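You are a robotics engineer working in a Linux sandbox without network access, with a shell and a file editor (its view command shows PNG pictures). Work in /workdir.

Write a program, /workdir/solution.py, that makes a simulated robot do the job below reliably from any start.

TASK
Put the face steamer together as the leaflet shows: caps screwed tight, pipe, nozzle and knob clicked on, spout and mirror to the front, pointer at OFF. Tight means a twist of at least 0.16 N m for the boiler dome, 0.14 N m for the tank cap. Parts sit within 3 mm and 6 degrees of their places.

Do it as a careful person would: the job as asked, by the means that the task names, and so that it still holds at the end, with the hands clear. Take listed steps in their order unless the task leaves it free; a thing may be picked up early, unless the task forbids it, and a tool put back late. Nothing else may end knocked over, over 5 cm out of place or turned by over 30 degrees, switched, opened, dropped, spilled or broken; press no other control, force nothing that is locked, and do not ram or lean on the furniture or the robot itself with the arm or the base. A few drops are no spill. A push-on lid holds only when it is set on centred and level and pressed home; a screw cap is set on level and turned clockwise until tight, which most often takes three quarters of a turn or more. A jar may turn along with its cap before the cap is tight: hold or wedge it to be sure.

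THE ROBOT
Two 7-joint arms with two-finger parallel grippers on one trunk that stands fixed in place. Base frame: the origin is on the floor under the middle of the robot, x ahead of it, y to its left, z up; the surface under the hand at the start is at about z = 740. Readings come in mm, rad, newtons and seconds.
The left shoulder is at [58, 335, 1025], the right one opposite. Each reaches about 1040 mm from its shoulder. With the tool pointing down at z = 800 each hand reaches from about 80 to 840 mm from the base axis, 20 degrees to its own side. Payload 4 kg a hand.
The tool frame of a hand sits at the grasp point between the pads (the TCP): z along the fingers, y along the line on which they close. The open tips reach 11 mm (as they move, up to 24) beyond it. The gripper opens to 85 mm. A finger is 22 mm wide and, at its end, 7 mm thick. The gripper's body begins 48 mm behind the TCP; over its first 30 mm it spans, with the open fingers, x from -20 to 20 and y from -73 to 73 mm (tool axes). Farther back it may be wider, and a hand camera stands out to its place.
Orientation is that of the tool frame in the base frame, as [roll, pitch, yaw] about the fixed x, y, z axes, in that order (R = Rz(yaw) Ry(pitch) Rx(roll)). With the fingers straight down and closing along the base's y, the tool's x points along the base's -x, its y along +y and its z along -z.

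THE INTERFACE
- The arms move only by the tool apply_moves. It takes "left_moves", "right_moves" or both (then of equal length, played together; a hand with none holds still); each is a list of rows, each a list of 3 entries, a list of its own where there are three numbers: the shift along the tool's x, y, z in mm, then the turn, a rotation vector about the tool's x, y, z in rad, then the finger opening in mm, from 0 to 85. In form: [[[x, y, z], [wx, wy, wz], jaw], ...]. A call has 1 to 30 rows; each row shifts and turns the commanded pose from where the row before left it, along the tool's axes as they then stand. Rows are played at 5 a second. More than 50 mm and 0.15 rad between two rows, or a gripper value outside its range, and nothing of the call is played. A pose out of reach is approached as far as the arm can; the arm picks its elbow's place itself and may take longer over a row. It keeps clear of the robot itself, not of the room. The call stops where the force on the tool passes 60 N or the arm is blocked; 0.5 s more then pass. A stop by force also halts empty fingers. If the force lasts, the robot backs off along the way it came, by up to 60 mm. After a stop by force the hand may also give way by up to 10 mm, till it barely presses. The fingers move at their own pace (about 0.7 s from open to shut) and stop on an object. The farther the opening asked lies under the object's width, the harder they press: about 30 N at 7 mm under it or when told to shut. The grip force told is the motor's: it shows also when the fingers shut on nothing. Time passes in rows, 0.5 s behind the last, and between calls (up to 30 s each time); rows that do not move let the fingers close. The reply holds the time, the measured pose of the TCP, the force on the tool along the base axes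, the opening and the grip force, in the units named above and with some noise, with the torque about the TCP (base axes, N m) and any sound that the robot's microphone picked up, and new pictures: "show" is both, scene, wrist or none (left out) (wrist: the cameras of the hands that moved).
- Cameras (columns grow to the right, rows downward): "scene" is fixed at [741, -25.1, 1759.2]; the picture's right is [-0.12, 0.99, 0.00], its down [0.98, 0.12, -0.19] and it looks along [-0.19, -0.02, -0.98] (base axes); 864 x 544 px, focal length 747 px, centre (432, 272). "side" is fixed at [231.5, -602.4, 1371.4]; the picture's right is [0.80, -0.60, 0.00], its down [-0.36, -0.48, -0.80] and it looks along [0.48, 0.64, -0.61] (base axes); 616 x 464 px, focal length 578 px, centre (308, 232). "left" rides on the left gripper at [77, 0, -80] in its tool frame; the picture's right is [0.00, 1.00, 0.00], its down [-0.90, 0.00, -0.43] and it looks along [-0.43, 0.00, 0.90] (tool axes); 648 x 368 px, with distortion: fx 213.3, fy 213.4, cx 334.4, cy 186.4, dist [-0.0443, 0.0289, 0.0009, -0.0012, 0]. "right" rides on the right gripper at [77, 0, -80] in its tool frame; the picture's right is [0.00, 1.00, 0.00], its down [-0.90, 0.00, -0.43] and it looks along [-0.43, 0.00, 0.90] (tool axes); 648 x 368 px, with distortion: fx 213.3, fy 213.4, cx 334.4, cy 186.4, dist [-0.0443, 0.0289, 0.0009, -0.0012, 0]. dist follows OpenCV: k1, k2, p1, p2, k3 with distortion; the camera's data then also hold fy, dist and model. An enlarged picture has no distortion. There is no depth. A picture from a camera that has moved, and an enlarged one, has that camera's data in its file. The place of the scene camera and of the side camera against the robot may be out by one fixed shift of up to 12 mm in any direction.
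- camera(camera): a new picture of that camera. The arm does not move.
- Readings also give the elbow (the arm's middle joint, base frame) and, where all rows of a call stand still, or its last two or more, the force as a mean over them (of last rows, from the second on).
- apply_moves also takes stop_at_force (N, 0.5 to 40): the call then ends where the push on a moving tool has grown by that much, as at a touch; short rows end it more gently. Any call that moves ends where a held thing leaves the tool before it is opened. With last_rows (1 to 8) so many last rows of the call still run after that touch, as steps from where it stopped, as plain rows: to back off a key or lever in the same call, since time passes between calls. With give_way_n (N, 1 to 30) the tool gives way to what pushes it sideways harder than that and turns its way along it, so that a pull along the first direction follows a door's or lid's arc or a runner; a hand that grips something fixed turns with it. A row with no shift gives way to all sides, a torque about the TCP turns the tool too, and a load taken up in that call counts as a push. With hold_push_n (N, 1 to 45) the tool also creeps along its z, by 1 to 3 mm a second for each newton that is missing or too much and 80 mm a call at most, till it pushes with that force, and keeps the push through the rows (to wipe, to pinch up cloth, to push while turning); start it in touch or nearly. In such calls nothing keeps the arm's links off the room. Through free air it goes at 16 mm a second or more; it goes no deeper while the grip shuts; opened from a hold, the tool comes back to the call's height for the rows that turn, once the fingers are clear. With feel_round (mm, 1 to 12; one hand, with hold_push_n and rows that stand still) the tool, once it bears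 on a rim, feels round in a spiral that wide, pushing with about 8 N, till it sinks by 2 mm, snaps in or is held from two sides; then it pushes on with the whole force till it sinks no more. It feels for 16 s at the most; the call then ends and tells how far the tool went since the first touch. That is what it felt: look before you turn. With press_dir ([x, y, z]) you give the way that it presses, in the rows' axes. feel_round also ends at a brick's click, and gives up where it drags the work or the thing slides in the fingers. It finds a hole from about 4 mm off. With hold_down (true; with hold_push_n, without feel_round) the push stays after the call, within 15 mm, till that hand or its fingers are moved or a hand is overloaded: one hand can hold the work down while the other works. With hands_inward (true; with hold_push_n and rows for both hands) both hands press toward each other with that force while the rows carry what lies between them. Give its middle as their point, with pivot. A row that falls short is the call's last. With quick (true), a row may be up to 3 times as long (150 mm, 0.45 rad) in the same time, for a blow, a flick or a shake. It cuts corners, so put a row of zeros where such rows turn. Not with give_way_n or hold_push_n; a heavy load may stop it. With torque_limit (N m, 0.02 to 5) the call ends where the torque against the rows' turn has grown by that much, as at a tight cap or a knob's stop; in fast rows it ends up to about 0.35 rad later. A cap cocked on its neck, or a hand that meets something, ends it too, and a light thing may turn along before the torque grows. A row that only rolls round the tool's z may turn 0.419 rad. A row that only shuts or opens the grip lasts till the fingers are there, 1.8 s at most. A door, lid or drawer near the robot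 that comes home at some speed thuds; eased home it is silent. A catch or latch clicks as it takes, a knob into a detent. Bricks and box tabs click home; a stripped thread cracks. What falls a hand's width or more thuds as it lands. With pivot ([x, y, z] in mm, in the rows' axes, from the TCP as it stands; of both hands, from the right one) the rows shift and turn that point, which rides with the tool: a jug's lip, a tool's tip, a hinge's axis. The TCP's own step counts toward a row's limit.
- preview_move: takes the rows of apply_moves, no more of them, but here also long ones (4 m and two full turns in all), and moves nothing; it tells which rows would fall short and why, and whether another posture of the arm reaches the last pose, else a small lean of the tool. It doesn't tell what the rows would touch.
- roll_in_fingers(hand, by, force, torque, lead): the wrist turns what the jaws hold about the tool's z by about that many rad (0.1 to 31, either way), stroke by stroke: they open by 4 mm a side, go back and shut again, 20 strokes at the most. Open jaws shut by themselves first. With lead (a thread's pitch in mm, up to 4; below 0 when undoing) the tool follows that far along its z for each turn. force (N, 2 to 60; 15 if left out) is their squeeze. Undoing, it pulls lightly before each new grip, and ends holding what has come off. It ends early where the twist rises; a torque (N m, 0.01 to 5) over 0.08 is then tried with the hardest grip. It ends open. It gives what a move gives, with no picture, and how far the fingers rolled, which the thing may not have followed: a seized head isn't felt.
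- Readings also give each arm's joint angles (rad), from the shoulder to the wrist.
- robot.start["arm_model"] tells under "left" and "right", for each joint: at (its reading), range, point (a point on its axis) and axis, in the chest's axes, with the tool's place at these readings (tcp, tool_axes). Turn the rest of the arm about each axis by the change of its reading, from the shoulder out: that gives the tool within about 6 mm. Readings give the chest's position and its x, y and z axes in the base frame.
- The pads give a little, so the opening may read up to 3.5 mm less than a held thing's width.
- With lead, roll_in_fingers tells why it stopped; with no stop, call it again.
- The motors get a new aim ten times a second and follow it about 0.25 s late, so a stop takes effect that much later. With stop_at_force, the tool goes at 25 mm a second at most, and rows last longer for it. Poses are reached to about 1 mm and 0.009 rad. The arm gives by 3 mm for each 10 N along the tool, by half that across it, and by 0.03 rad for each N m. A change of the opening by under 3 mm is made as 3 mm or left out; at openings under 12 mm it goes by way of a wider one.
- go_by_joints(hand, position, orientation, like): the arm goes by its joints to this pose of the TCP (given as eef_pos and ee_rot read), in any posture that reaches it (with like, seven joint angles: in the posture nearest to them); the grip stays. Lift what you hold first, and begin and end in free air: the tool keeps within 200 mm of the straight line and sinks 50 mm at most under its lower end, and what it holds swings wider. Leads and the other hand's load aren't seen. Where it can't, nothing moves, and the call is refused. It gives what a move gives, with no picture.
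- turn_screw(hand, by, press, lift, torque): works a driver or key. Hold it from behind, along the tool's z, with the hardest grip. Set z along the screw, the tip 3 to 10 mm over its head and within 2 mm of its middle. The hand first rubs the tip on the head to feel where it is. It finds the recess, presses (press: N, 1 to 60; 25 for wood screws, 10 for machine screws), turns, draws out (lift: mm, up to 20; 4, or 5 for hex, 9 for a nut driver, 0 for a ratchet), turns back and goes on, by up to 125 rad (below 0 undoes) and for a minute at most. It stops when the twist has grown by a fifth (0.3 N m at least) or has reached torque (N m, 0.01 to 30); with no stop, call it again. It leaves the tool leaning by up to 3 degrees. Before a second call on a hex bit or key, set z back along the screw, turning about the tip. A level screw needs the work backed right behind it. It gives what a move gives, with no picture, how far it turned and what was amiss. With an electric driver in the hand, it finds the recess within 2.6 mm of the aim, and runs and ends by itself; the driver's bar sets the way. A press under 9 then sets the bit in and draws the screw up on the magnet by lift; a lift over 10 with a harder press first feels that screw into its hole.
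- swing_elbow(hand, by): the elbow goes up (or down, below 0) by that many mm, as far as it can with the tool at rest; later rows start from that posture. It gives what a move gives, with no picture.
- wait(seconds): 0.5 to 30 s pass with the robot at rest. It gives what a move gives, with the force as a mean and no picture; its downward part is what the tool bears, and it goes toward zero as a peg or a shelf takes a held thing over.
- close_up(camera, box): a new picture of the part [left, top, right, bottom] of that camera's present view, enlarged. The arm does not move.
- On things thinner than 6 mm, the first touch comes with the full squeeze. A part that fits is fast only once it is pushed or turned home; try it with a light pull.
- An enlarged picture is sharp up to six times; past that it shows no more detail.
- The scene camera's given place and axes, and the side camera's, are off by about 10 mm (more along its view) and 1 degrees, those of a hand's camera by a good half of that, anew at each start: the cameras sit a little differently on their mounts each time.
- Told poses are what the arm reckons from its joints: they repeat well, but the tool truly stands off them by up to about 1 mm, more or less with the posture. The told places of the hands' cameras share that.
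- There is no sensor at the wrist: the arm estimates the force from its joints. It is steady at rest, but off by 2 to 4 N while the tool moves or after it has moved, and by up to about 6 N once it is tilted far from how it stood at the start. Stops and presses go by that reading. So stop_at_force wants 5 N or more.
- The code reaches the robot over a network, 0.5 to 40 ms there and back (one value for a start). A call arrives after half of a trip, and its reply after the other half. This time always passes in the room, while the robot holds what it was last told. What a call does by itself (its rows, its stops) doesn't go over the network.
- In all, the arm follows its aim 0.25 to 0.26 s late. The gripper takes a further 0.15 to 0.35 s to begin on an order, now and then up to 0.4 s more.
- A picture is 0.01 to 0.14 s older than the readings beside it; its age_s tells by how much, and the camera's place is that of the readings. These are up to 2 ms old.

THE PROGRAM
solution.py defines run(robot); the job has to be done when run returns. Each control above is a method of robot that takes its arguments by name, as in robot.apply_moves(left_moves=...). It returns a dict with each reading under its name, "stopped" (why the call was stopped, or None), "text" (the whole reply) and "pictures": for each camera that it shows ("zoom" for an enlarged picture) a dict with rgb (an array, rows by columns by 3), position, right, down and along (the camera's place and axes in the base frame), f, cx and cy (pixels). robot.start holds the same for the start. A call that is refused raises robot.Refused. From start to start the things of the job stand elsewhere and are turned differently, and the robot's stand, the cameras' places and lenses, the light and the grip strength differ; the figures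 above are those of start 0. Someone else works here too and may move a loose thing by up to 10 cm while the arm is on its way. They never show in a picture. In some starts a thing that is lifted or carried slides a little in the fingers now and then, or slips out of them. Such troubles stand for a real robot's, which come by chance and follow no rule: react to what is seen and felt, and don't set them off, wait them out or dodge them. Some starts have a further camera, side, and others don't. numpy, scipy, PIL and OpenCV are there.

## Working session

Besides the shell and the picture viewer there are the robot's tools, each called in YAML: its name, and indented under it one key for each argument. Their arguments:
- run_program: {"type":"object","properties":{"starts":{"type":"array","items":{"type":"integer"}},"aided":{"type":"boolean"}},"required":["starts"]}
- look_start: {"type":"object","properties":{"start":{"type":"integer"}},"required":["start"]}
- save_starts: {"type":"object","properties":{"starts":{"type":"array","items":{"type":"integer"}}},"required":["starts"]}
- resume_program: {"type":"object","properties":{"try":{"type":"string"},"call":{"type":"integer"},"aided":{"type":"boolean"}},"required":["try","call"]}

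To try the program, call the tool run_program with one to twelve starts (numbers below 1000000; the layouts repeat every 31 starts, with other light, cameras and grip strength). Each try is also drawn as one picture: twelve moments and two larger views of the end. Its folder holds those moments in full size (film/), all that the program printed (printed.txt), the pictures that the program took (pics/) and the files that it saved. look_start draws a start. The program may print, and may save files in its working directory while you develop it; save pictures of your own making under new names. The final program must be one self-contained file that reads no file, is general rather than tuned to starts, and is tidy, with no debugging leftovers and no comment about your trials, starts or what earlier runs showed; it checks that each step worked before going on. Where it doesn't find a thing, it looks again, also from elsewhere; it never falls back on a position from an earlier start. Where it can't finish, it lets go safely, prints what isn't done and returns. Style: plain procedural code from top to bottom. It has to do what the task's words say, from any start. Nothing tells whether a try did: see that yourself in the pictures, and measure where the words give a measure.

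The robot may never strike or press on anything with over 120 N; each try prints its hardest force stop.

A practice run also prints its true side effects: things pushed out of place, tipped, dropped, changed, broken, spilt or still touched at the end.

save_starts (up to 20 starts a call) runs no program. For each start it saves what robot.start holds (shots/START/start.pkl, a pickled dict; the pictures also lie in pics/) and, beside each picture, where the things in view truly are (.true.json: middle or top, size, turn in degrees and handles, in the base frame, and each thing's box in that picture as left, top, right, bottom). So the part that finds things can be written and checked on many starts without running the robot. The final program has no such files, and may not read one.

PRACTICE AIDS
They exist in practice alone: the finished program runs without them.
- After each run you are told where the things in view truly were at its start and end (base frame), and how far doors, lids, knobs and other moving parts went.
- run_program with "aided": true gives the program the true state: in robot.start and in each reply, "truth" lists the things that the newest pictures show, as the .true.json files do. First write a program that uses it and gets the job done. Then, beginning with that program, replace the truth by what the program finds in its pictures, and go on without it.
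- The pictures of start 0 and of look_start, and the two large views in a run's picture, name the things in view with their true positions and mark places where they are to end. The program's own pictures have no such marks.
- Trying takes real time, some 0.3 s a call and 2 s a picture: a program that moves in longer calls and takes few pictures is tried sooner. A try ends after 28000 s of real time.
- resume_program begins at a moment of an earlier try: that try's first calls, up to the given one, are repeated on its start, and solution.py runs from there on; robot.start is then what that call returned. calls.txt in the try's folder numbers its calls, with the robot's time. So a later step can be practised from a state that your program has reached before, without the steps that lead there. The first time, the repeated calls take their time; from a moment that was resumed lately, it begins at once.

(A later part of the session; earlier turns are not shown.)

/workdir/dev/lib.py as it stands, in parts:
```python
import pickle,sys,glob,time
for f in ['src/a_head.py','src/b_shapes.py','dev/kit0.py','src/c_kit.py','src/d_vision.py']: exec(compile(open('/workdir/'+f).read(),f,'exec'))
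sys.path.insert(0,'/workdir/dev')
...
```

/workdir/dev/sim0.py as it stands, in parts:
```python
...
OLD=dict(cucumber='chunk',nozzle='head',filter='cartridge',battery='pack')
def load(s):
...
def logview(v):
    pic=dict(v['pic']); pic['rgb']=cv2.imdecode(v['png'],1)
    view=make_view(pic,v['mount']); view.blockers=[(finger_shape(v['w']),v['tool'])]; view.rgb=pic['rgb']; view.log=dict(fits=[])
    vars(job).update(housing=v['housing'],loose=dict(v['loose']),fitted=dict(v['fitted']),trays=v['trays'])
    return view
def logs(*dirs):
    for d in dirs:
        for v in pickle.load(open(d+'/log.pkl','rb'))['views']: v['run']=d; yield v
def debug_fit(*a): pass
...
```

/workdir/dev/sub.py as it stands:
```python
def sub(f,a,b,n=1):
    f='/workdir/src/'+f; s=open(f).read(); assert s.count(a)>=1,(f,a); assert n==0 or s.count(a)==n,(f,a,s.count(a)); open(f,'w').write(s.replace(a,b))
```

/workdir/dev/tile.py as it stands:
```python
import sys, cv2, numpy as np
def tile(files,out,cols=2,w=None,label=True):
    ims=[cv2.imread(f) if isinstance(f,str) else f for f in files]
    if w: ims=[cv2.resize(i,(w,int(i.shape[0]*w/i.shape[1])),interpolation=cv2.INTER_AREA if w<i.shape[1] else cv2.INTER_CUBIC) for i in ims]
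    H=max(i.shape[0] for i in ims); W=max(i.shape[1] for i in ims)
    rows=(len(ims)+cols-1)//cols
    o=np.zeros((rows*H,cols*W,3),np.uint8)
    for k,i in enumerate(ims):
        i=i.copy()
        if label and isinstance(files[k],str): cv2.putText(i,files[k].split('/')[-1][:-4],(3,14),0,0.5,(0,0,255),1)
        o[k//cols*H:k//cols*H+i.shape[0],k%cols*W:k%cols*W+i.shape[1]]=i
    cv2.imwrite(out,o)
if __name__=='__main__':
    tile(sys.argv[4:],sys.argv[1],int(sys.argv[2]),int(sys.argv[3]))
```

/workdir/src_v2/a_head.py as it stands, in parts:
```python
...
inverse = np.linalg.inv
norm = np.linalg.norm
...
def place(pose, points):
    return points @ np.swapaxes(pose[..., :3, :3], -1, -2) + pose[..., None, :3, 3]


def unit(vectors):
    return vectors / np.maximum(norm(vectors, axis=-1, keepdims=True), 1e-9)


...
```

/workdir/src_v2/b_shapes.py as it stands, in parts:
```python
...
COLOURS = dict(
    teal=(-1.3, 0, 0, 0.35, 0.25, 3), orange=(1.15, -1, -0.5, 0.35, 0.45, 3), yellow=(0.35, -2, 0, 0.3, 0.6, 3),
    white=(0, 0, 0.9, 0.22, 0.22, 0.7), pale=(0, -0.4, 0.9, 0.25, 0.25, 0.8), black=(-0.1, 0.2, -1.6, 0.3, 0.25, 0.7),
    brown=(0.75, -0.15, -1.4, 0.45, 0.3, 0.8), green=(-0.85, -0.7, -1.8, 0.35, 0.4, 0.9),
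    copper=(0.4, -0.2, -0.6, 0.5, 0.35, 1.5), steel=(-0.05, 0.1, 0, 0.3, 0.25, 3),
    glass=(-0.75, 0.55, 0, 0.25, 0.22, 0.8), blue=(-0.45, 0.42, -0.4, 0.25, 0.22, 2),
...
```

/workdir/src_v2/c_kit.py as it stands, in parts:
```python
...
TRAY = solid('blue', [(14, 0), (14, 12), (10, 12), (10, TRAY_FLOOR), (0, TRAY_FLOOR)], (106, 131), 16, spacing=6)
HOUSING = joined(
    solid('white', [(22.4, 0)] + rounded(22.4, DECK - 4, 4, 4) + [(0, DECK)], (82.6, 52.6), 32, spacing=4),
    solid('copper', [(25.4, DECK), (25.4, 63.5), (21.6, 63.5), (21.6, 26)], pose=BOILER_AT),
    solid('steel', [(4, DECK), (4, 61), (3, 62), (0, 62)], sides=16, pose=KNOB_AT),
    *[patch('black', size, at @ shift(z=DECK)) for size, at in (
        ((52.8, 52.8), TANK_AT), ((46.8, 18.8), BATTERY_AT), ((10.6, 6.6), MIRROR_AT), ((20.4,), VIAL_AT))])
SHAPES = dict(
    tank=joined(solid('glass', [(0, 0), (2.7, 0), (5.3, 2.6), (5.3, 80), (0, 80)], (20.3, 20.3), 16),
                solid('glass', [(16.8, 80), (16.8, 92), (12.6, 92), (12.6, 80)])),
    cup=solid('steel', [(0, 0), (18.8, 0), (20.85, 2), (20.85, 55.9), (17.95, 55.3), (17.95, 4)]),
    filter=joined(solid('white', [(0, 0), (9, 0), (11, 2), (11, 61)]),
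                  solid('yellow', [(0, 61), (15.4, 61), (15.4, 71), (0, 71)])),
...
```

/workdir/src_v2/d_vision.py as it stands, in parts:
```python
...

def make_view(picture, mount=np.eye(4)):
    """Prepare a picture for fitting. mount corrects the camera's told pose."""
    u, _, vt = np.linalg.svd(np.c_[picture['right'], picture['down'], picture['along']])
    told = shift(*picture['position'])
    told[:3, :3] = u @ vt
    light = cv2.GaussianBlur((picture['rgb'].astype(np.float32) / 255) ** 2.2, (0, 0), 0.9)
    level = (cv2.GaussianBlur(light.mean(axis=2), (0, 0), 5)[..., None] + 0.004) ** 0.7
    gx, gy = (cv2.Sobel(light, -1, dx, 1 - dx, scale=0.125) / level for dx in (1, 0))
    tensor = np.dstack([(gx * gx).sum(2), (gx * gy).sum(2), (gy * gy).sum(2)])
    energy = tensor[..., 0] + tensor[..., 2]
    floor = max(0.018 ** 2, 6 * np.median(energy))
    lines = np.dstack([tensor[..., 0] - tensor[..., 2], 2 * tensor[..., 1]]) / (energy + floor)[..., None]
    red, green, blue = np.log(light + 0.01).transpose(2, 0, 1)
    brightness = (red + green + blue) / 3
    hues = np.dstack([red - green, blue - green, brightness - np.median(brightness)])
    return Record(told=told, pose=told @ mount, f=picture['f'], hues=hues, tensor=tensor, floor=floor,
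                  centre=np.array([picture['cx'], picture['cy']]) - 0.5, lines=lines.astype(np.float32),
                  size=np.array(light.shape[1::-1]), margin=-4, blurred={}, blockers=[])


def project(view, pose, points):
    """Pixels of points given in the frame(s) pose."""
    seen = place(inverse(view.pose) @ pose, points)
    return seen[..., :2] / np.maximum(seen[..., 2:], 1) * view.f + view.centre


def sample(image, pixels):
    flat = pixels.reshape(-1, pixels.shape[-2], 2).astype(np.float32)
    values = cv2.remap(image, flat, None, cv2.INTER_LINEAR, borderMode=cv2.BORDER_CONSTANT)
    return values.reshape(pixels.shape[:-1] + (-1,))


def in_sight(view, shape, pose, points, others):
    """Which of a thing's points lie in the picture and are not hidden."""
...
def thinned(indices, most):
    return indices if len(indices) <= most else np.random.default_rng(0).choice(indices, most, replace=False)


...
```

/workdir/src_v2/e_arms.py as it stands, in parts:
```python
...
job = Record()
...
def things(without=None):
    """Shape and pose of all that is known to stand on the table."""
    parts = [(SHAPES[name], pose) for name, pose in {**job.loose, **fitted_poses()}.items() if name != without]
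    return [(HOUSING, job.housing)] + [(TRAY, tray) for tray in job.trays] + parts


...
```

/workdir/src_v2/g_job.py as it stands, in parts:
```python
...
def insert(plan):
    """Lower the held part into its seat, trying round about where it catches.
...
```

View /workdir/dev/t1.png

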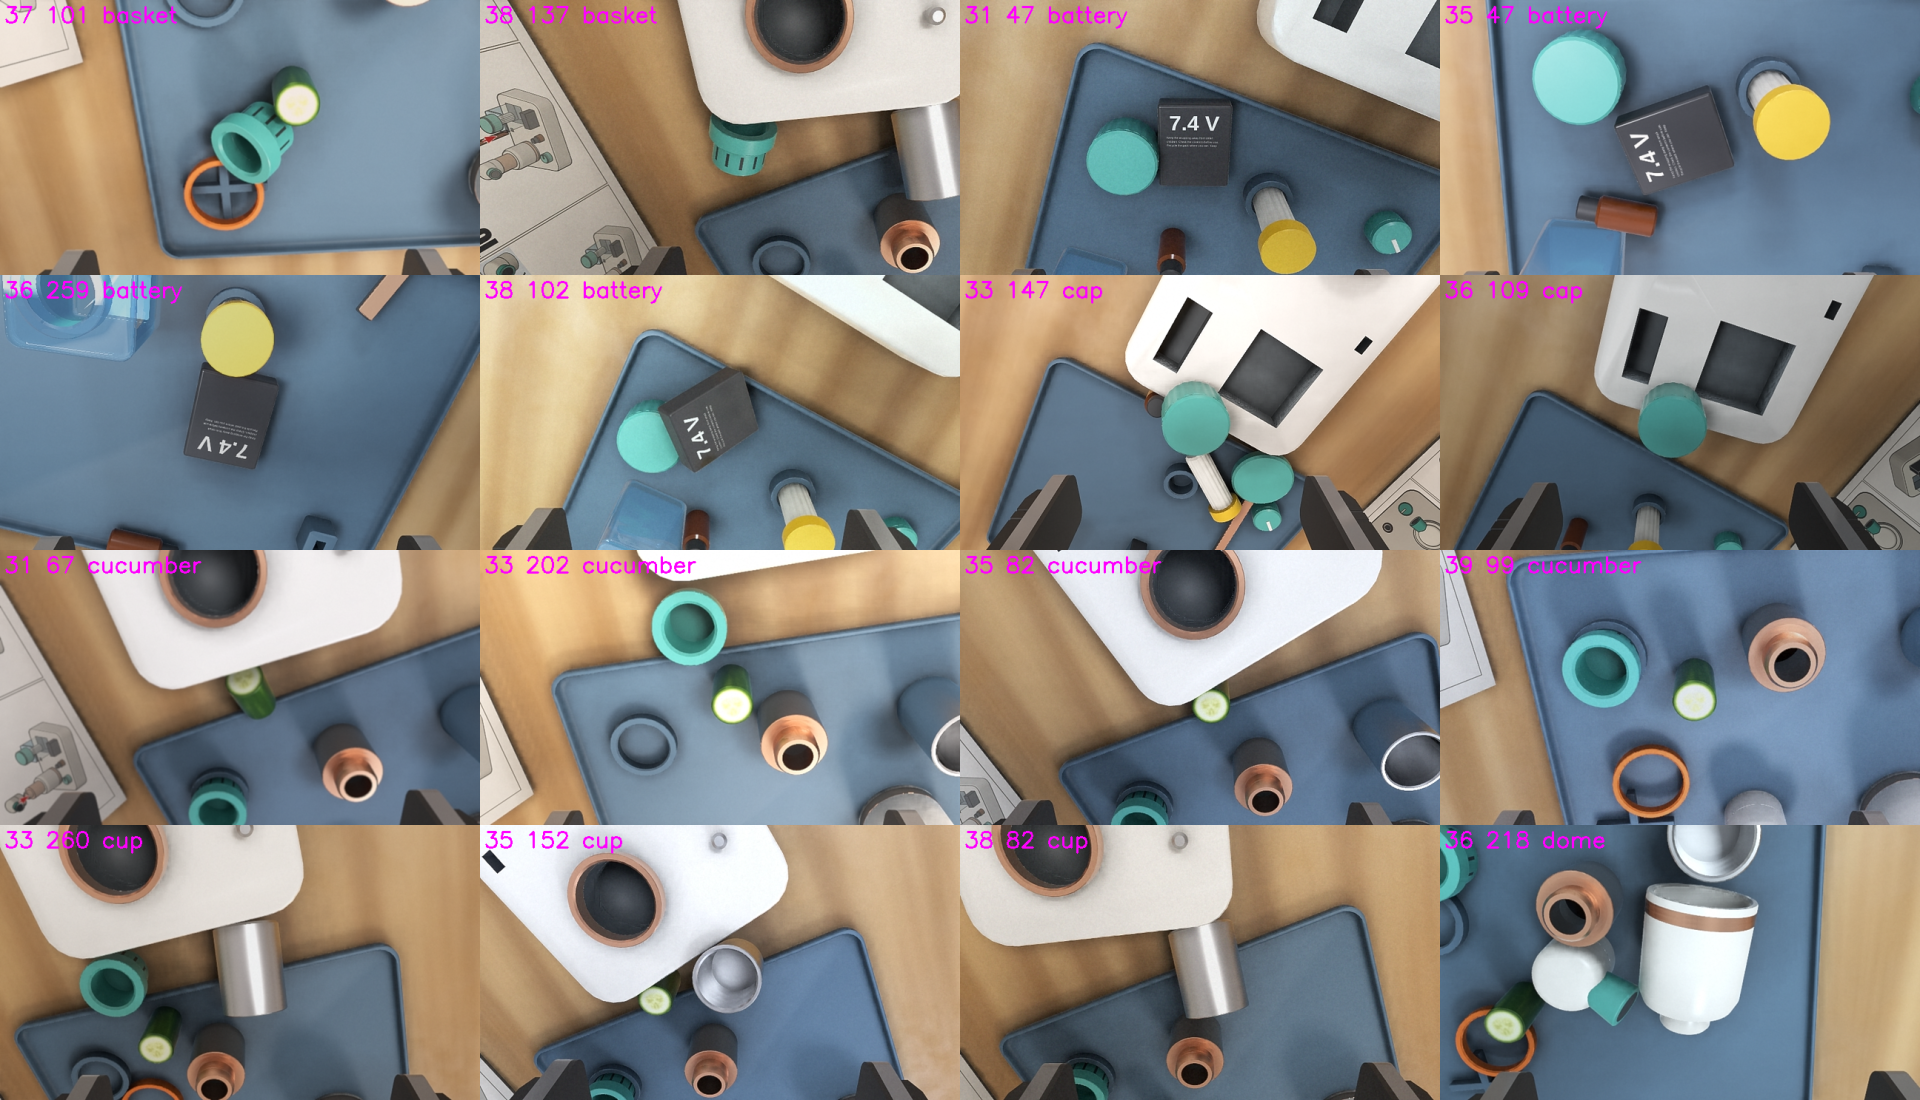

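View /workdir/dev/t2.png

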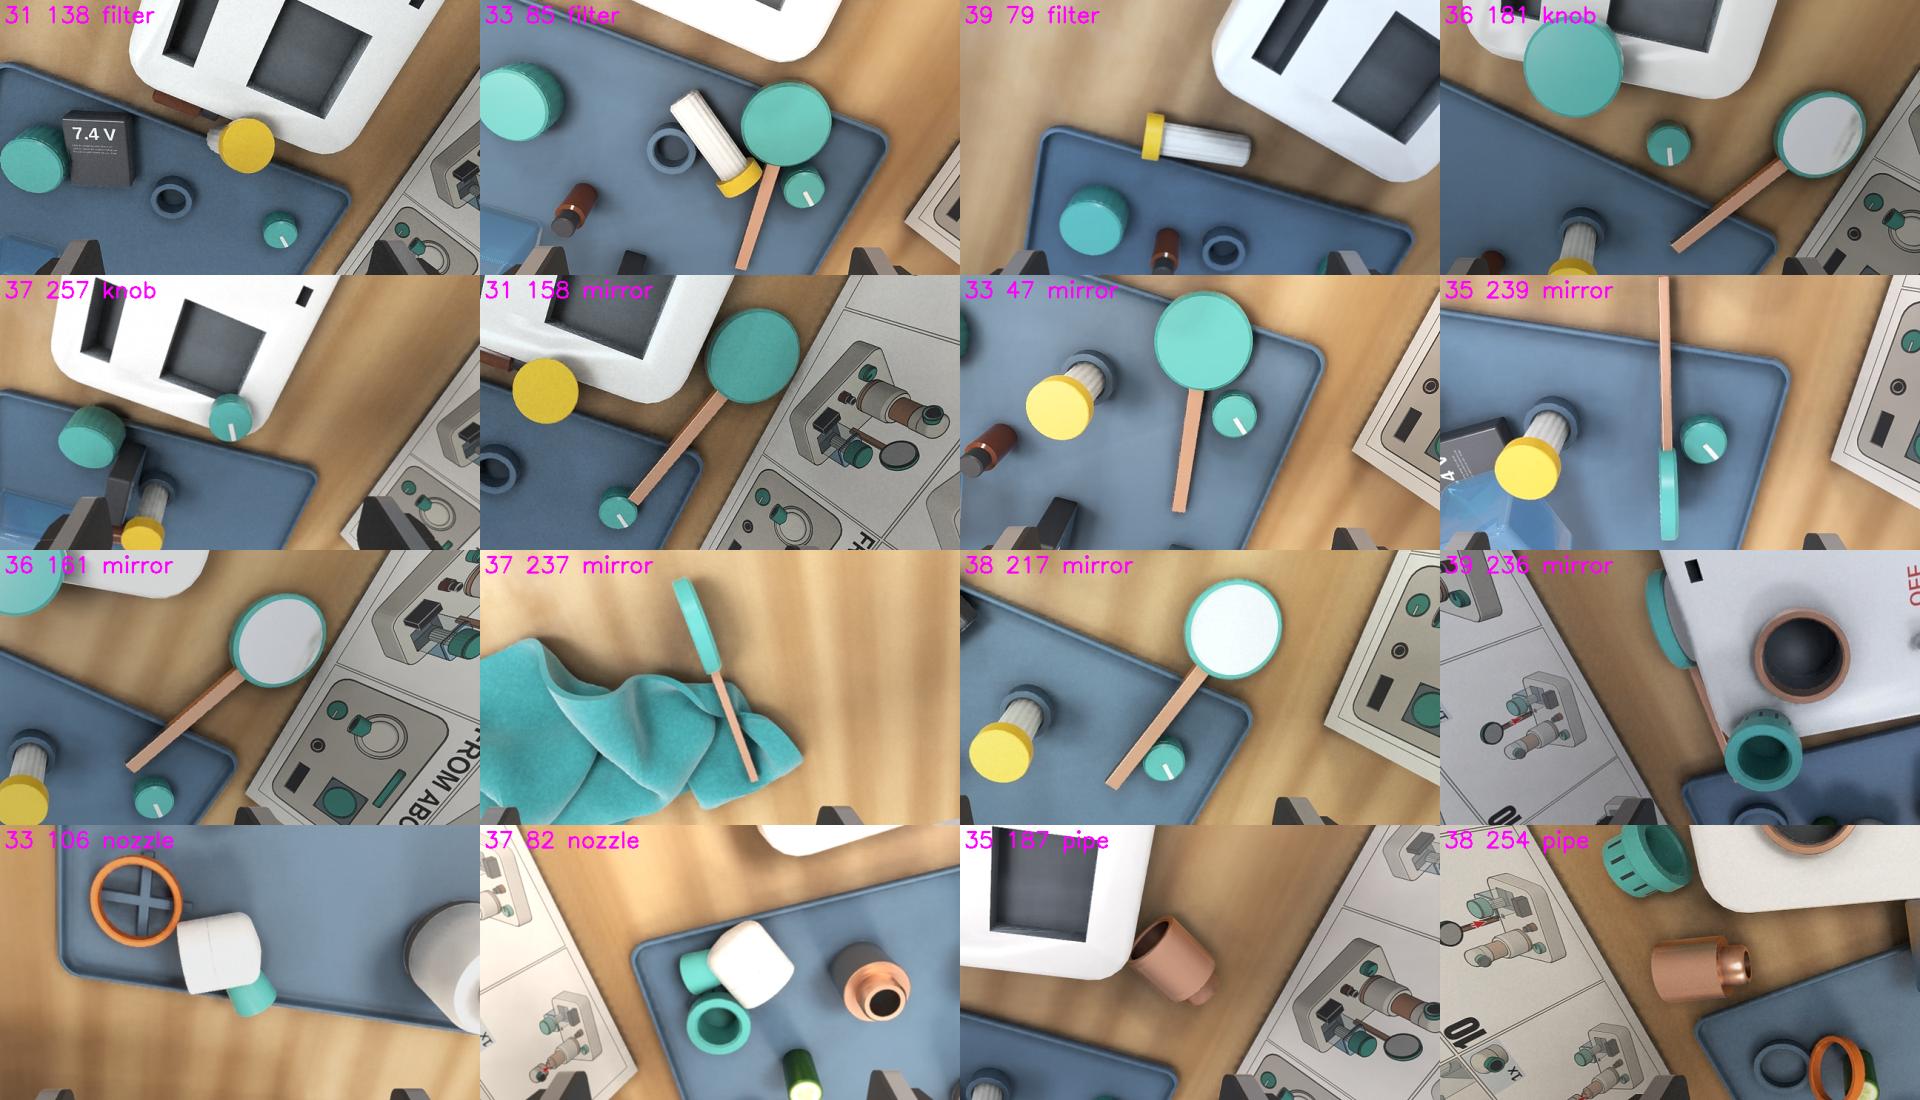

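View /workdir/dev/t3.png

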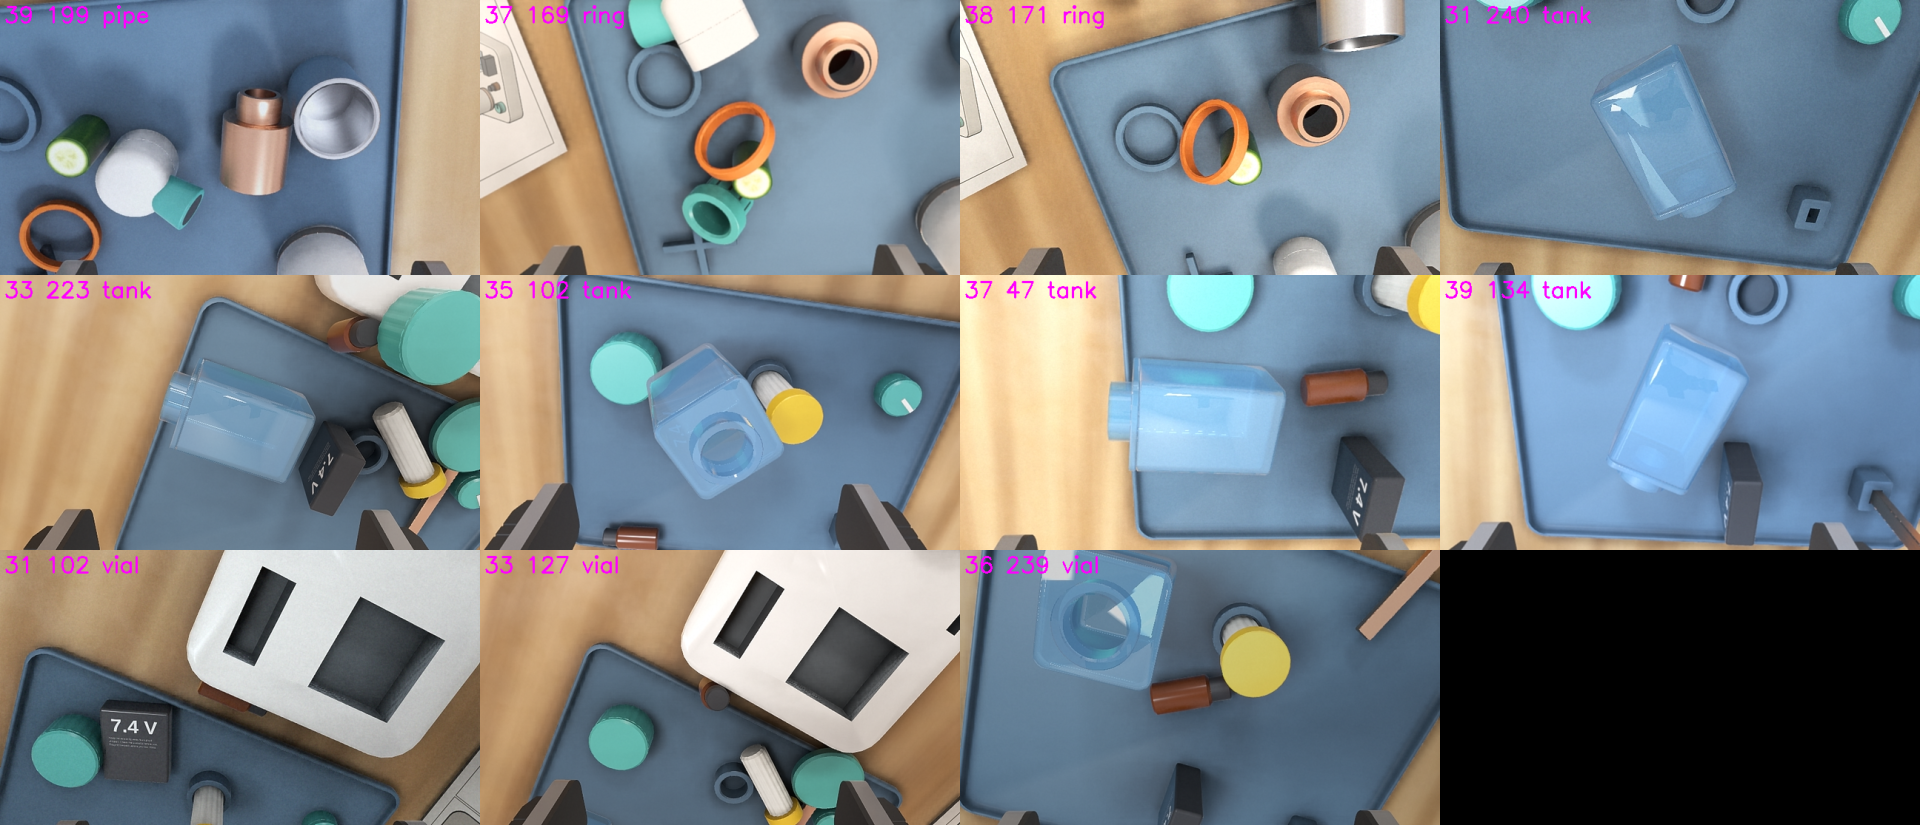

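```bash
cd /workdir && export OMP_NUM_THREADS=1 OPENBLAS_NUM_THREADS=1 && cat > dev/t_wb.py <<'E'
exec(open('/workdir/dev/sim0.py').read())
def spots(view,shape,pose,others,col,up=False):
    f=np.einsum('ij,ij->i',shape['spot_normals'],unit((inverse(pose)@view.pose)[:3,3]-shape['spots']))
    ch=thinned(np.flatnonzero((f>.3)&(shape['spot_colours']==col)&((shape['spot_normals'][:,2]>.9)|(not up))),300)
    ch=ch[in_sight(view,shape,pose,shape['spots'][ch],others)]
    if len(ch)<20: return None
    px=project(view,pose,shape['spots'][ch])[None]
    return np.r_[np.median(sample(view.hues,px)[0],0),np.median(sample(view.rgb.astype(np.float32),px)[0],0)]
for d in sorted(glob.glob('runs/015_*'))+sorted(glob.glob('runs/013_*')):
    vs=list(logs(d))
    good=[v for v in vs if v['call']>30][0]
    for hand in ('left','right'):
        R=[];T=[];W=[]
        for v in [v for v in vs if v['hand']==hand][:6]:
            view=logview(v); job.housing=good['housing']; job.trays=good['trays']; job.loose=good['loose']
            r=spots(view,HOUSING,job.housing,[],'white',True)
            t=[x for x in [spots(view,TRAY,t,things(),'blue',True) for t in job.trays] if x is not None]
            if r is not None: R.append(r)
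            T+=t
            h=view.hues.reshape(-1,3); W.append(np.median(h[h[:,2]>np.percentile(h[:,2],93)],0))
        R=np.array(R);T=np.array(T);W=np.array(W)
        print(d[5:],hand,'deck',np.median(R,0),'sd',R.std(0)[:2],'tray',np.median(T,0)[:3],'sd',T.std(0)[:2],'bright',W[0,:2])
E
python3 dev/t_wb.py
```

```text
015_start31 left deck [  0.     0.     1.05 252.07 249.52 249.17] sd [0.02 0.  ] tray [-0.43  0.39 -0.63] sd [0.05 0.03] bright [0.01 0.  ]
015_start31 right deck [ -0.04   0.     1.05 216.26 220.43 220.4 ] sd [0.02 0.01] tray [-0.51  0.38 -0.51] sd [0.01 0.01] bright [-0.04  0.  ]
015_start33 left deck [  0.04  -0.05   1.08 228.79 225.09 220.18] sd [0.02 0.02] tray [-0.4   0.3  -0.56] sd [0.06 0.04] bright [ 0.04 -0.05]
015_start33 right deck [  0.05  -0.04   1.   247.38 240.   235.61] sd [0.03 0.02] tray [-0.4   0.31 -0.58] sd [0.02 0.02] bright [ 0.   -0.01]
015_start34 left deck [  0.04  -0.04   0.92 251.18 244.29 239.53] sd [0.05 0.04] tray [-0.37  0.28 -0.62] sd [0.03 0.02] bright [ 0.   -0.05]
015_start34 right deck [  0.32  -0.24   0.79 249.85 213.02 189.68] sd [0.07 0.01] tray [-0.12  0.11 -0.48] sd [0.02 0.01] bright [ 0.25 -0.24]
015_start35 left deck [ -0.03   0.05   1.04 237.66 241.08 247.21] sd [0.01 0.03] tray [-0.54  0.48 -0.67] sd [0.04 0.02] bright [-0.03  0.02]
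015_start35 right deck [  0.02   0.01   1.15 229.57 226.64 227.9 ] sd [0.01 0.01] tray [-0.48  0.43 -0.36] sd [0.02 0.01] bright [0.02 0.01]
015_start36 left deck [ -0.09   0.03   1.03 223.52 232.91 235.88] sd [0.04 0.01] tray [-0.6   0.43 -0.62] sd [0.05 0.03] bright [-0.09  0.03]
015_start36 right deck [ -0.01   0.     1.07 193.43 194.42 194.08] sd [0. 0.] tray [-0.52  0.4  -0.47] sd [0.03 0.01] bright [-0.01 -0.  ]
015_start37 left deck [  0.09  -0.08   1.15 245.92 235.66 226.55] sd [0.03 0.  ] tray [-0.42  0.31 -0.54] sd [0.04 0.03] bright [ 0.09 -0.08]
015_start37 right deck [ -0.    -0.     1.   247.76 247.74 247.54] sd [0. 0.] tray [-0.51  0.39 -0.56] sd [0.02 0.01] bright [-0. -0.]
015_start38 left deck [  0.02  -0.06   1.08 245.54 242.61 236.48] sd [0.02 0.02] tray [-0.42  0.3  -0.62] sd [0.05 0.03] bright [ 0.   -0.01]
015_start38 right deck [ -0.04  -0.05   1.06 217.08 223.51 221.46] sd [0.02 0.03] tray [-0.51  0.31 -0.45] sd [0.02 0.01] bright [-0.04 -0.05]
015_start39 left deck [ -0.04   0.09   1.06 210.5  214.96 223.57] sd [0.   0.01] tray [-0.52  0.51 -0.66] sd [0.06 0.03] bright [-0.04  0.08]
015_start39 right deck [ -0.1    0.11   0.99 219.78 230.09 242.05] sd [0.04 0.05] tray [-0.6   0.54 -0.56] sd [0.03 0.02] bright [-0.1   0.04]
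013_start1 left deck [ -0.03   0.04   1.09 207.34 209.97 213.75] sd [0. 0.] tray [-0.5   0.45 -0.65] sd [0.05 0.03] bright [-0.03  0.04]
013_start1 right deck [ -0.06  -0.01   0.97 216.97 224.25 222.48] sd [0.01 0.01] tray [-0.55  0.4  -0.65] sd [0.02 0.01] bright [-0.07 -0.02]
013_start2 left deck [  0.     0.03   1.12 227.   226.7  230.77] sd [0.   0.02] tray [-0.5   0.49 -0.63] sd [0.05 0.03] bright [0.   0.03]
013_start2 right deck [ -0.     0.02   1.04 230.71 231.   231.45] sd [0.   0.02] tray [-0.51  0.48 -0.59] sd [0.02 0.01] bright [-0.01  0.02]
013_start3 left deck [ -0.05   0.08   1.05 217.61 222.1  231.44] sd [0.02 0.03] tray [-0.53  0.5  -0.68] sd [0.04 0.02] bright [-0.06  0.08]
013_start3 right deck [  0.02   0.03   1.01 212.85 209.97 212.65] sd [0.02 0.01] tray [-0.46  0.46 -0.54] sd [0.02 0.01] bright [0.02 0.03]
013_start4 left deck [  0.11  -0.06   1.07 242.93 229.94 223.61] sd [0.01 0.  ] tray [-0.33  0.35 -0.58] sd [0.04 0.02] bright [ 0.04 -0.06]
013_start4 right deck [  0.09  -0.03   1.09 249.44 238.01 234.74] sd [0.05 0.01] tray [-0.36  0.38 -0.41] sd [0.03 0.01] bright [ 0.05 -0.03]
```

```bash
cd /workdir && export OMP_NUM_THREADS=1 OPENBLAS_NUM_THREADS=1 && python3 - <<'E'
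exec(open('dev/sub.py').read())
sub('d_vision.py','''def make_view(picture, mount=np.eye(4)):
    """Prepare a picture for fitting. mount corrects the camera's told pose."""''','''def make_view(picture, mount=np.eye(4), white=None):
    """Prepare a picture for fitting.

    mount corrects the camera's told pose and white its colour cast; if that is not known yet,
    the brightest things in the picture are taken to be white.
    """''')
sub('d_vision.py','''    red, green, blue = np.log(light + 0.01).transpose(2, 0, 1)
''','''    if white is None:
        white = np.median(light[light[..., 1] >= np.percentile(light[..., 1], 93)], axis=0)
    red, green, blue = np.log(light * (white[1] / white) + 0.01).transpose(2, 0, 1)
''')
sub('d_vision.py','''hues=hues, tensor=tensor, floor=floor,
''','''hues=hues, white=white, tensor=tensor, floor=floor,
''')
s=open('dev/sim0.py').read()
s=s.replace("view=make_view(pic,v['mount']);","view=make_view(pic,v['mount'],v.get('white'));")
s=s.replace('''        for v in pickle.load(open(d+'/log.pkl','rb'))['views']: v['run']=d; yield v''','''        vs=pickle.load(open(d+'/log.pkl','rb'))['views']; W={}
        for h in ('left','right'):
            w=[make_view({**v['pic'],'rgb':cv2.imdecode(v['png'],1)}).white for v in [v for v in vs if v['hand']==h][:4]]
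            if w: W[h]=np.median([x/x[1] for x in w],0).astype(np.float32)
        for v in vs:
            v['run']=d; v.setdefault('white',W[v['hand']]); yield v''')
open('dev/sim0.py','w').write(s)
E
cat > dev/t_col2.py <<'E'
exec(open('/workdir/dev/sim0.py').read())
S={}
for v in logs(*sorted(glob.glob('runs/015_*')),*sorted(glob.glob('runs/013_*'))):
    if not v['loose'] or v['held']: continue
    if np.random.rand()<.5: continue
    view=logview(v)
    for name,pose in job.loose.items():
        t=v['truth'].get(OLD.get(name,name)); shape=SHAPES[name]; p=shape['points']
        c=place(pose,((p.min(0)+p.max(0))/2)[None])[0]
        if not t or norm(t['centre']-c)>3.5: continue
        f=np.einsum('ij,ij->i',shape['spot_normals'],unit((inverse(pose)@view.pose)[:3,3]-shape['spots']))
        ch=thinned(np.flatnonzero(f>.35),80)
        px=project(view,pose,shape['spots'][ch])
        if (abs(px-view.size/2)>view.size/2).any(): continue
        ch=ch[in_sight(view,shape,pose,shape['spots'][ch],things(name))]
        if len(ch)<20: continue
        h=sample(view.hues,project(view,pose,shape['spots'][ch])[None])[0]
        for col in set(shape['spot_colours'][ch]): S.setdefault((str(col),name),[]).append(h[shape['spot_colours'][ch]==col])
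for k in sorted(S):
    h=np.concatenate(S[k]); q=np.percentile(h,[10,25,50,75,90],axis=0)
    print('%-8s %-9s %5d'%(*k,len(h)),q[:,0],q[:,1],q[:,2],'  now',COLOURS[k[0]])
E
time python3 dev/t_col2.py
```

```text
black    battery    4082 [-0.36 -0.27 -0.15 -0.05 -0.02] [0.09 0.13 0.22 0.31 0.37] [-2.66 -2.32 -1.82 -1.27 -0.91]   now (-0.1, 0.2, -1.6, 0.3, 0.25, 0.7)
black    nozzle      169 [-1.   -0.86 -0.14  0.01  0.08] [-0.07 -0.03  0.02  0.06  0.18] [-2.14 -2.02 -1.78 -1.13 -0.8 ]   now (-0.1, 0.2, -1.6, 0.3, 0.25, 0.7)
black    vial        898 [-0.14 -0.07 -0.03  0.02  0.12] [0.07 0.1  0.13 0.18 0.22] [-2.28 -1.96 -1.52 -1.2  -0.96]   now (-0.1, 0.2, -1.6, 0.3, 0.25, 0.7)
brown    vial       1860 [0.29 0.54 0.73 0.85 0.94] [-0.36 -0.25 -0.13 -0.01  0.13] [-2.4  -2.19 -1.79 -1.35 -0.93]   now (0.75, -0.15, -1.4, 0.45, 0.3, 0.8)
copper   dome        127 [-0.12 -0.08 -0.03  0.02  0.06] [-0.01  0.02  0.07  0.12  0.15] [-1.9  -1.67 -1.44 -1.2  -0.81]   now (0.4, -0.2, -0.6, 0.5, 0.35, 1.5)
copper   pipe       6750 [-0.07  0.03  0.39  0.62  0.88] [-0.54 -0.38 -0.19  0.02  0.1 ] [-2.25 -1.67 -1.01 -0.26  0.2 ]   now (0.4, -0.2, -0.6, 0.5, 0.35, 1.5)
glass    tank       2380 [-0.82 -0.73 -0.61 -0.53 -0.47] [0.36 0.4  0.45 0.5  0.55] [-0.65 -0.46 -0.23  0.01  0.2 ]   now (-0.75, 0.55, 0, 0.25, 0.22, 0.8)
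green    cucumber   3139 [-0.9  -0.81 -0.67 -0.47 -0.24] [-1.09 -0.91 -0.66 -0.37 -0.12] [-2.7  -2.44 -2.05 -1.4  -0.35]   now (-0.85, -0.7, -1.8, 0.35, 0.4, 0.9)
orange   ring       4064 [0.61 0.9  1.11 1.27 1.36] [-1.24 -1.08 -0.85 -0.57 -0.22] [-1.67 -1.43 -0.81 -0.37 -0.09]   now (1.15, -1, -0.5, 0.35, 0.45, 3)
pale     cucumber   1545 [-0.17 -0.07 -0.04 -0.02 -0.  ] [-0.64 -0.51 -0.39 -0.27 -0.18] [0.31 0.72 0.94 1.1  1.18]   now (0, -0.4, 0.9, 0.25, 0.25, 0.8)
shiny    mirror      606 [-0.75 -0.72 -0.65 -0.21 -0.06] [0.07 0.21 0.48 0.53 0.57] [-1.5  -1.24 -0.72 -0.52 -0.45]   now (0, 0, 0, 0.8, 0.9, 3)
steel    cup        5218 [-0.44 -0.08 -0.04  0.01  0.07] [0.02 0.06 0.1  0.17 0.39] [-1.34 -1.01 -0.48  0.17  0.54]   now (-0.05, 0.1, 0, 0.3, 0.25, 3)
teal     basket     5266 [-1.51 -1.41 -1.29 -1.15 -0.82] [-0.13 -0.09 -0.05 -0.02  0.06] [-1.95 -1.64 -0.97 -0.1   0.23]   now (-1.3, 0, 0, 0.35, 0.25, 3)
teal     cap        4320 [-1.41 -1.33 -1.27 -1.19 -1.05] [-0.08 -0.06 -0.04 -0.    0.02] [-1.   -0.21  0.19  0.54  0.69]   now (-1.3, 0, 0, 0.35, 0.25, 3)
teal     knob       2170 [-1.41 -1.32 -1.22 -1.   -0.68] [-0.07 -0.06 -0.03  0.02  0.09] [-1.37 -0.84  0.07  0.28  0.48]   now (-1.3, 0, 0, 0.35, 0.25, 3)
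teal     mirror      168 [-1.48 -1.32 -1.16 -0.85 -0.43] [-0.17 -0.08 -0.04  0.01  0.26] [-0.57 -0.38 -0.16  0.    0.21]   now (-1.3, 0, 0, 0.35, 0.25, 3)
teal     nozzle     1001 [-1.44 -1.35 -1.24 -1.   -0.65] [-0.11 -0.07 -0.04 -0.01  0.03] [-1.08 -0.67 -0.21  0.11  0.28]   now (-1.3, 0, 0, 0.35, 0.25, 3)
white    dome       3507 [-0.01  0.    0.03  0.05  0.08] [-0.06 -0.03 -0.01  0.01  0.03] [-0.66  0.12  0.58  0.83  1.05]   now (0, 0, 0.9, 0.22, 0.22, 0.7)
white    filter     1358 [-0.41 -0.06 -0.02  0.02  0.05] [-0.08 -0.04 -0.01  0.05  0.34] [-1.01 -0.36  0.09  0.43  0.67]   now (0, 0, 0.9, 0.22, 0.22, 0.7)
white    knob        106 [-0.45 -0.37 -0.29 -0.19 -0.04] [-0.04 -0.02 -0.01 -0.    0.02] [0.48 0.72 0.86 1.02 1.17]   now (0, 0, 0.9, 0.22, 0.22, 0.7)
white    nozzle     3458 [-0.09 -0.04 -0.01  0.02  0.04] [-0.02 -0.    0.01  0.05  0.09] [-0.72 -0.09  0.67  1.05  1.27]   now (0, 0, 0.9, 0.22, 0.22, 0.7)
yellow   filter     2079 [0.09 0.22 0.32 0.4  0.45] [-2.3  -2.14 -1.96 -1.48 -1.15] [-0.38 -0.05  0.15  0.42  0.68]   now (0.35, -2, 0, 0.3, 0.6, 3)
real	0m19.690s
user	0m19.307s
sys	0m0.372s
```

```bash
cd /workdir && python3 - <<'E'
import sys,glob,pickle,cv2,numpy as np
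sys.path.insert(0,'/workdir/dev')
from tile import tile
import subprocess
want=[('36',216),('36',218),('35',185),('35',187),('38',252),('38',254),('33',104),('37',80),('33',258),('38',135),('39',77),('36',237)]
ims=[]
for s,c in want:
    for v in pickle.load(open(f'runs/015_start{s}/log.pkl','rb'))['views']:
        if 'about' in v and abs(v['call']-c)<1:
            im=cv2.cvtColor(cv2.imdecode(v['png'],1),cv2.COLOR_RGB2BGR)[40:330,170:480]; ims.append(im)
tile(ims,'dev/t1.png',4,460)
E
python3 - <<'E'
import json,glob
for t in json.load(open(glob.glob('/workdir/shots/0/pics/*scene*.true.json')[0]))['things']: print(t)
E
```

```text
{'name': 'steamer housing', 'centre': [642.0, 15.0, 772.0], 'size': [210.0, 150.0, 64.0], 'yaw': -91.0, 'tilt': 0, 'foot_top_z': [740.0, 804.0], 'box': [402, 277, 575, 411]}
{'name': 'boiler cup', 'centre': [521.0, 212.0, 772.0], 'size': [42.0, 42.0, 56.0], 'yaw': -88.0, 'tilt': 0, 'foot_top_z': [744.0, 800.0], 'box': [625, 252, 667, 290]}
{'name': 'sealing ring', 'centre': [711.0, 345.0, 755.0], 'size': [51.0, 51.0, 9.0], 'yaw': -88.0, 'tilt': 0, 'foot_top_z': [751.0, 760.0], 'box': [714, 408, 756, 449]}
{'name': 'herb basket', 'centre': [716.0, 220.0, 759.0], 'size': [42.0, 42.0, 31.0], 'yaw': -88.0, 'tilt': 0, 'foot_top_z': [744.0, 775.0], 'box': [623, 404, 658, 437]}
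{'name': 'cucumber chunk', 'centre': [668.0, 278.0, 764.0], 'size': [24.0, 24.0, 40.0], 'yaw': -88.0, 'tilt': 0, 'foot_top_z': [744.0, 784.0], 'box': [673, 379, 701, 399]}
{'name': 'water tank', 'centre': [520.0, -301.0, 790.0], 'size': [52.0, 52.0, 92.0], 'yaw': -91.0, 'tilt': 0, 'foot_top_z': [744.0, 836.0], 'box': [234, 195, 292, 251]}
{'name': 'filter cartridge', 'centre': [622.0, -182.0, 779.0], 'size': [31.0, 31.0, 71.0], 'yaw': -91.0, 'tilt': 0, 'foot_top_z': [744.0, 815.0], 'box': [325, 294, 352, 321]}
{'name': 'battery pack', 'centre': [620.0, -302.0, 772.0], 'size': [46.0, 18.0, 56.0], 'yaw': -91.0, 'tilt': 0, 'foot_top_z': [744.0, 800.0], 'box': [230, 286, 275, 310]}
{'name': 'scent vial', 'centre': [571.0, -242.0, 768.0], 'size': [20.0, 20.0, 48.0], 'yaw': -91.0, 'tilt': 0, 'foot_top_z': [744.0, 792.0], 'box': [295, 260, 314, 279]}
{'name': 'stem mirror', 'centre': [717.0, -309.0, 821.0], 'size': [58.0, 10.0, 154.0], 'yaw': -91.0, 'tilt': 1, 'foot_top_z': [744.0, 898.0], 'box': [187, 359, 242, 374]}
{'name': 'boiler dome', 'centre': [521.0, 337.0, 783.0], 'size': [60.0, 60.0, 79.0], 'yaw': -88.0, 'tilt': 0, 'foot_top_z': [744.0, 823.0], 'box': [711, 256, 773, 308]}
{'name': 'steam pipe', 'centre': [616.0, 211.0, 771.0], 'size': [40.0, 40.0, 54.0], 'yaw': -88.0, 'tilt': 0, 'foot_top_z': [744.0, 798.0], 'box': [619, 326, 657, 359]}
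{'name': 'nozzle head', 'centre': [617.0, 347.0, 769.0], 'size': [42.0, 62.0, 50.0], 'yaw': -123.0, 'tilt': 0, 'foot_top_z': [744.0, 794.0], 'box': [716, 333, 768, 379]}
{'name': 'tank cap', 'centre': [522.0, -181.0, 758.0], 'size': [45.0, 45.0, 28.0], 'yaw': -91.0, 'tilt': 0, 'foot_top_z': [744.0, 772.0], 'box': [337, 222, 372, 258]}
{'name': 'timer knob', 'centre': [717.0, -179.0, 753.0], 'size': [28.0, 28.0, 18.0], 'yaw': -41.0, 'tilt': 0, 'foot_top_z': [744.0, 762.0], 'box': [325, 372, 347, 394]}
{'name': 'blue boiler tray', 'centre': [618.0, 276.0, 746.0], 'size': [240.0, 290.0, 12.0], 'yaw': -88.0, 'tilt': 0, 'foot_top_z': [740.0, 752.0], 'box': [589, 240, 776, 471]}
```

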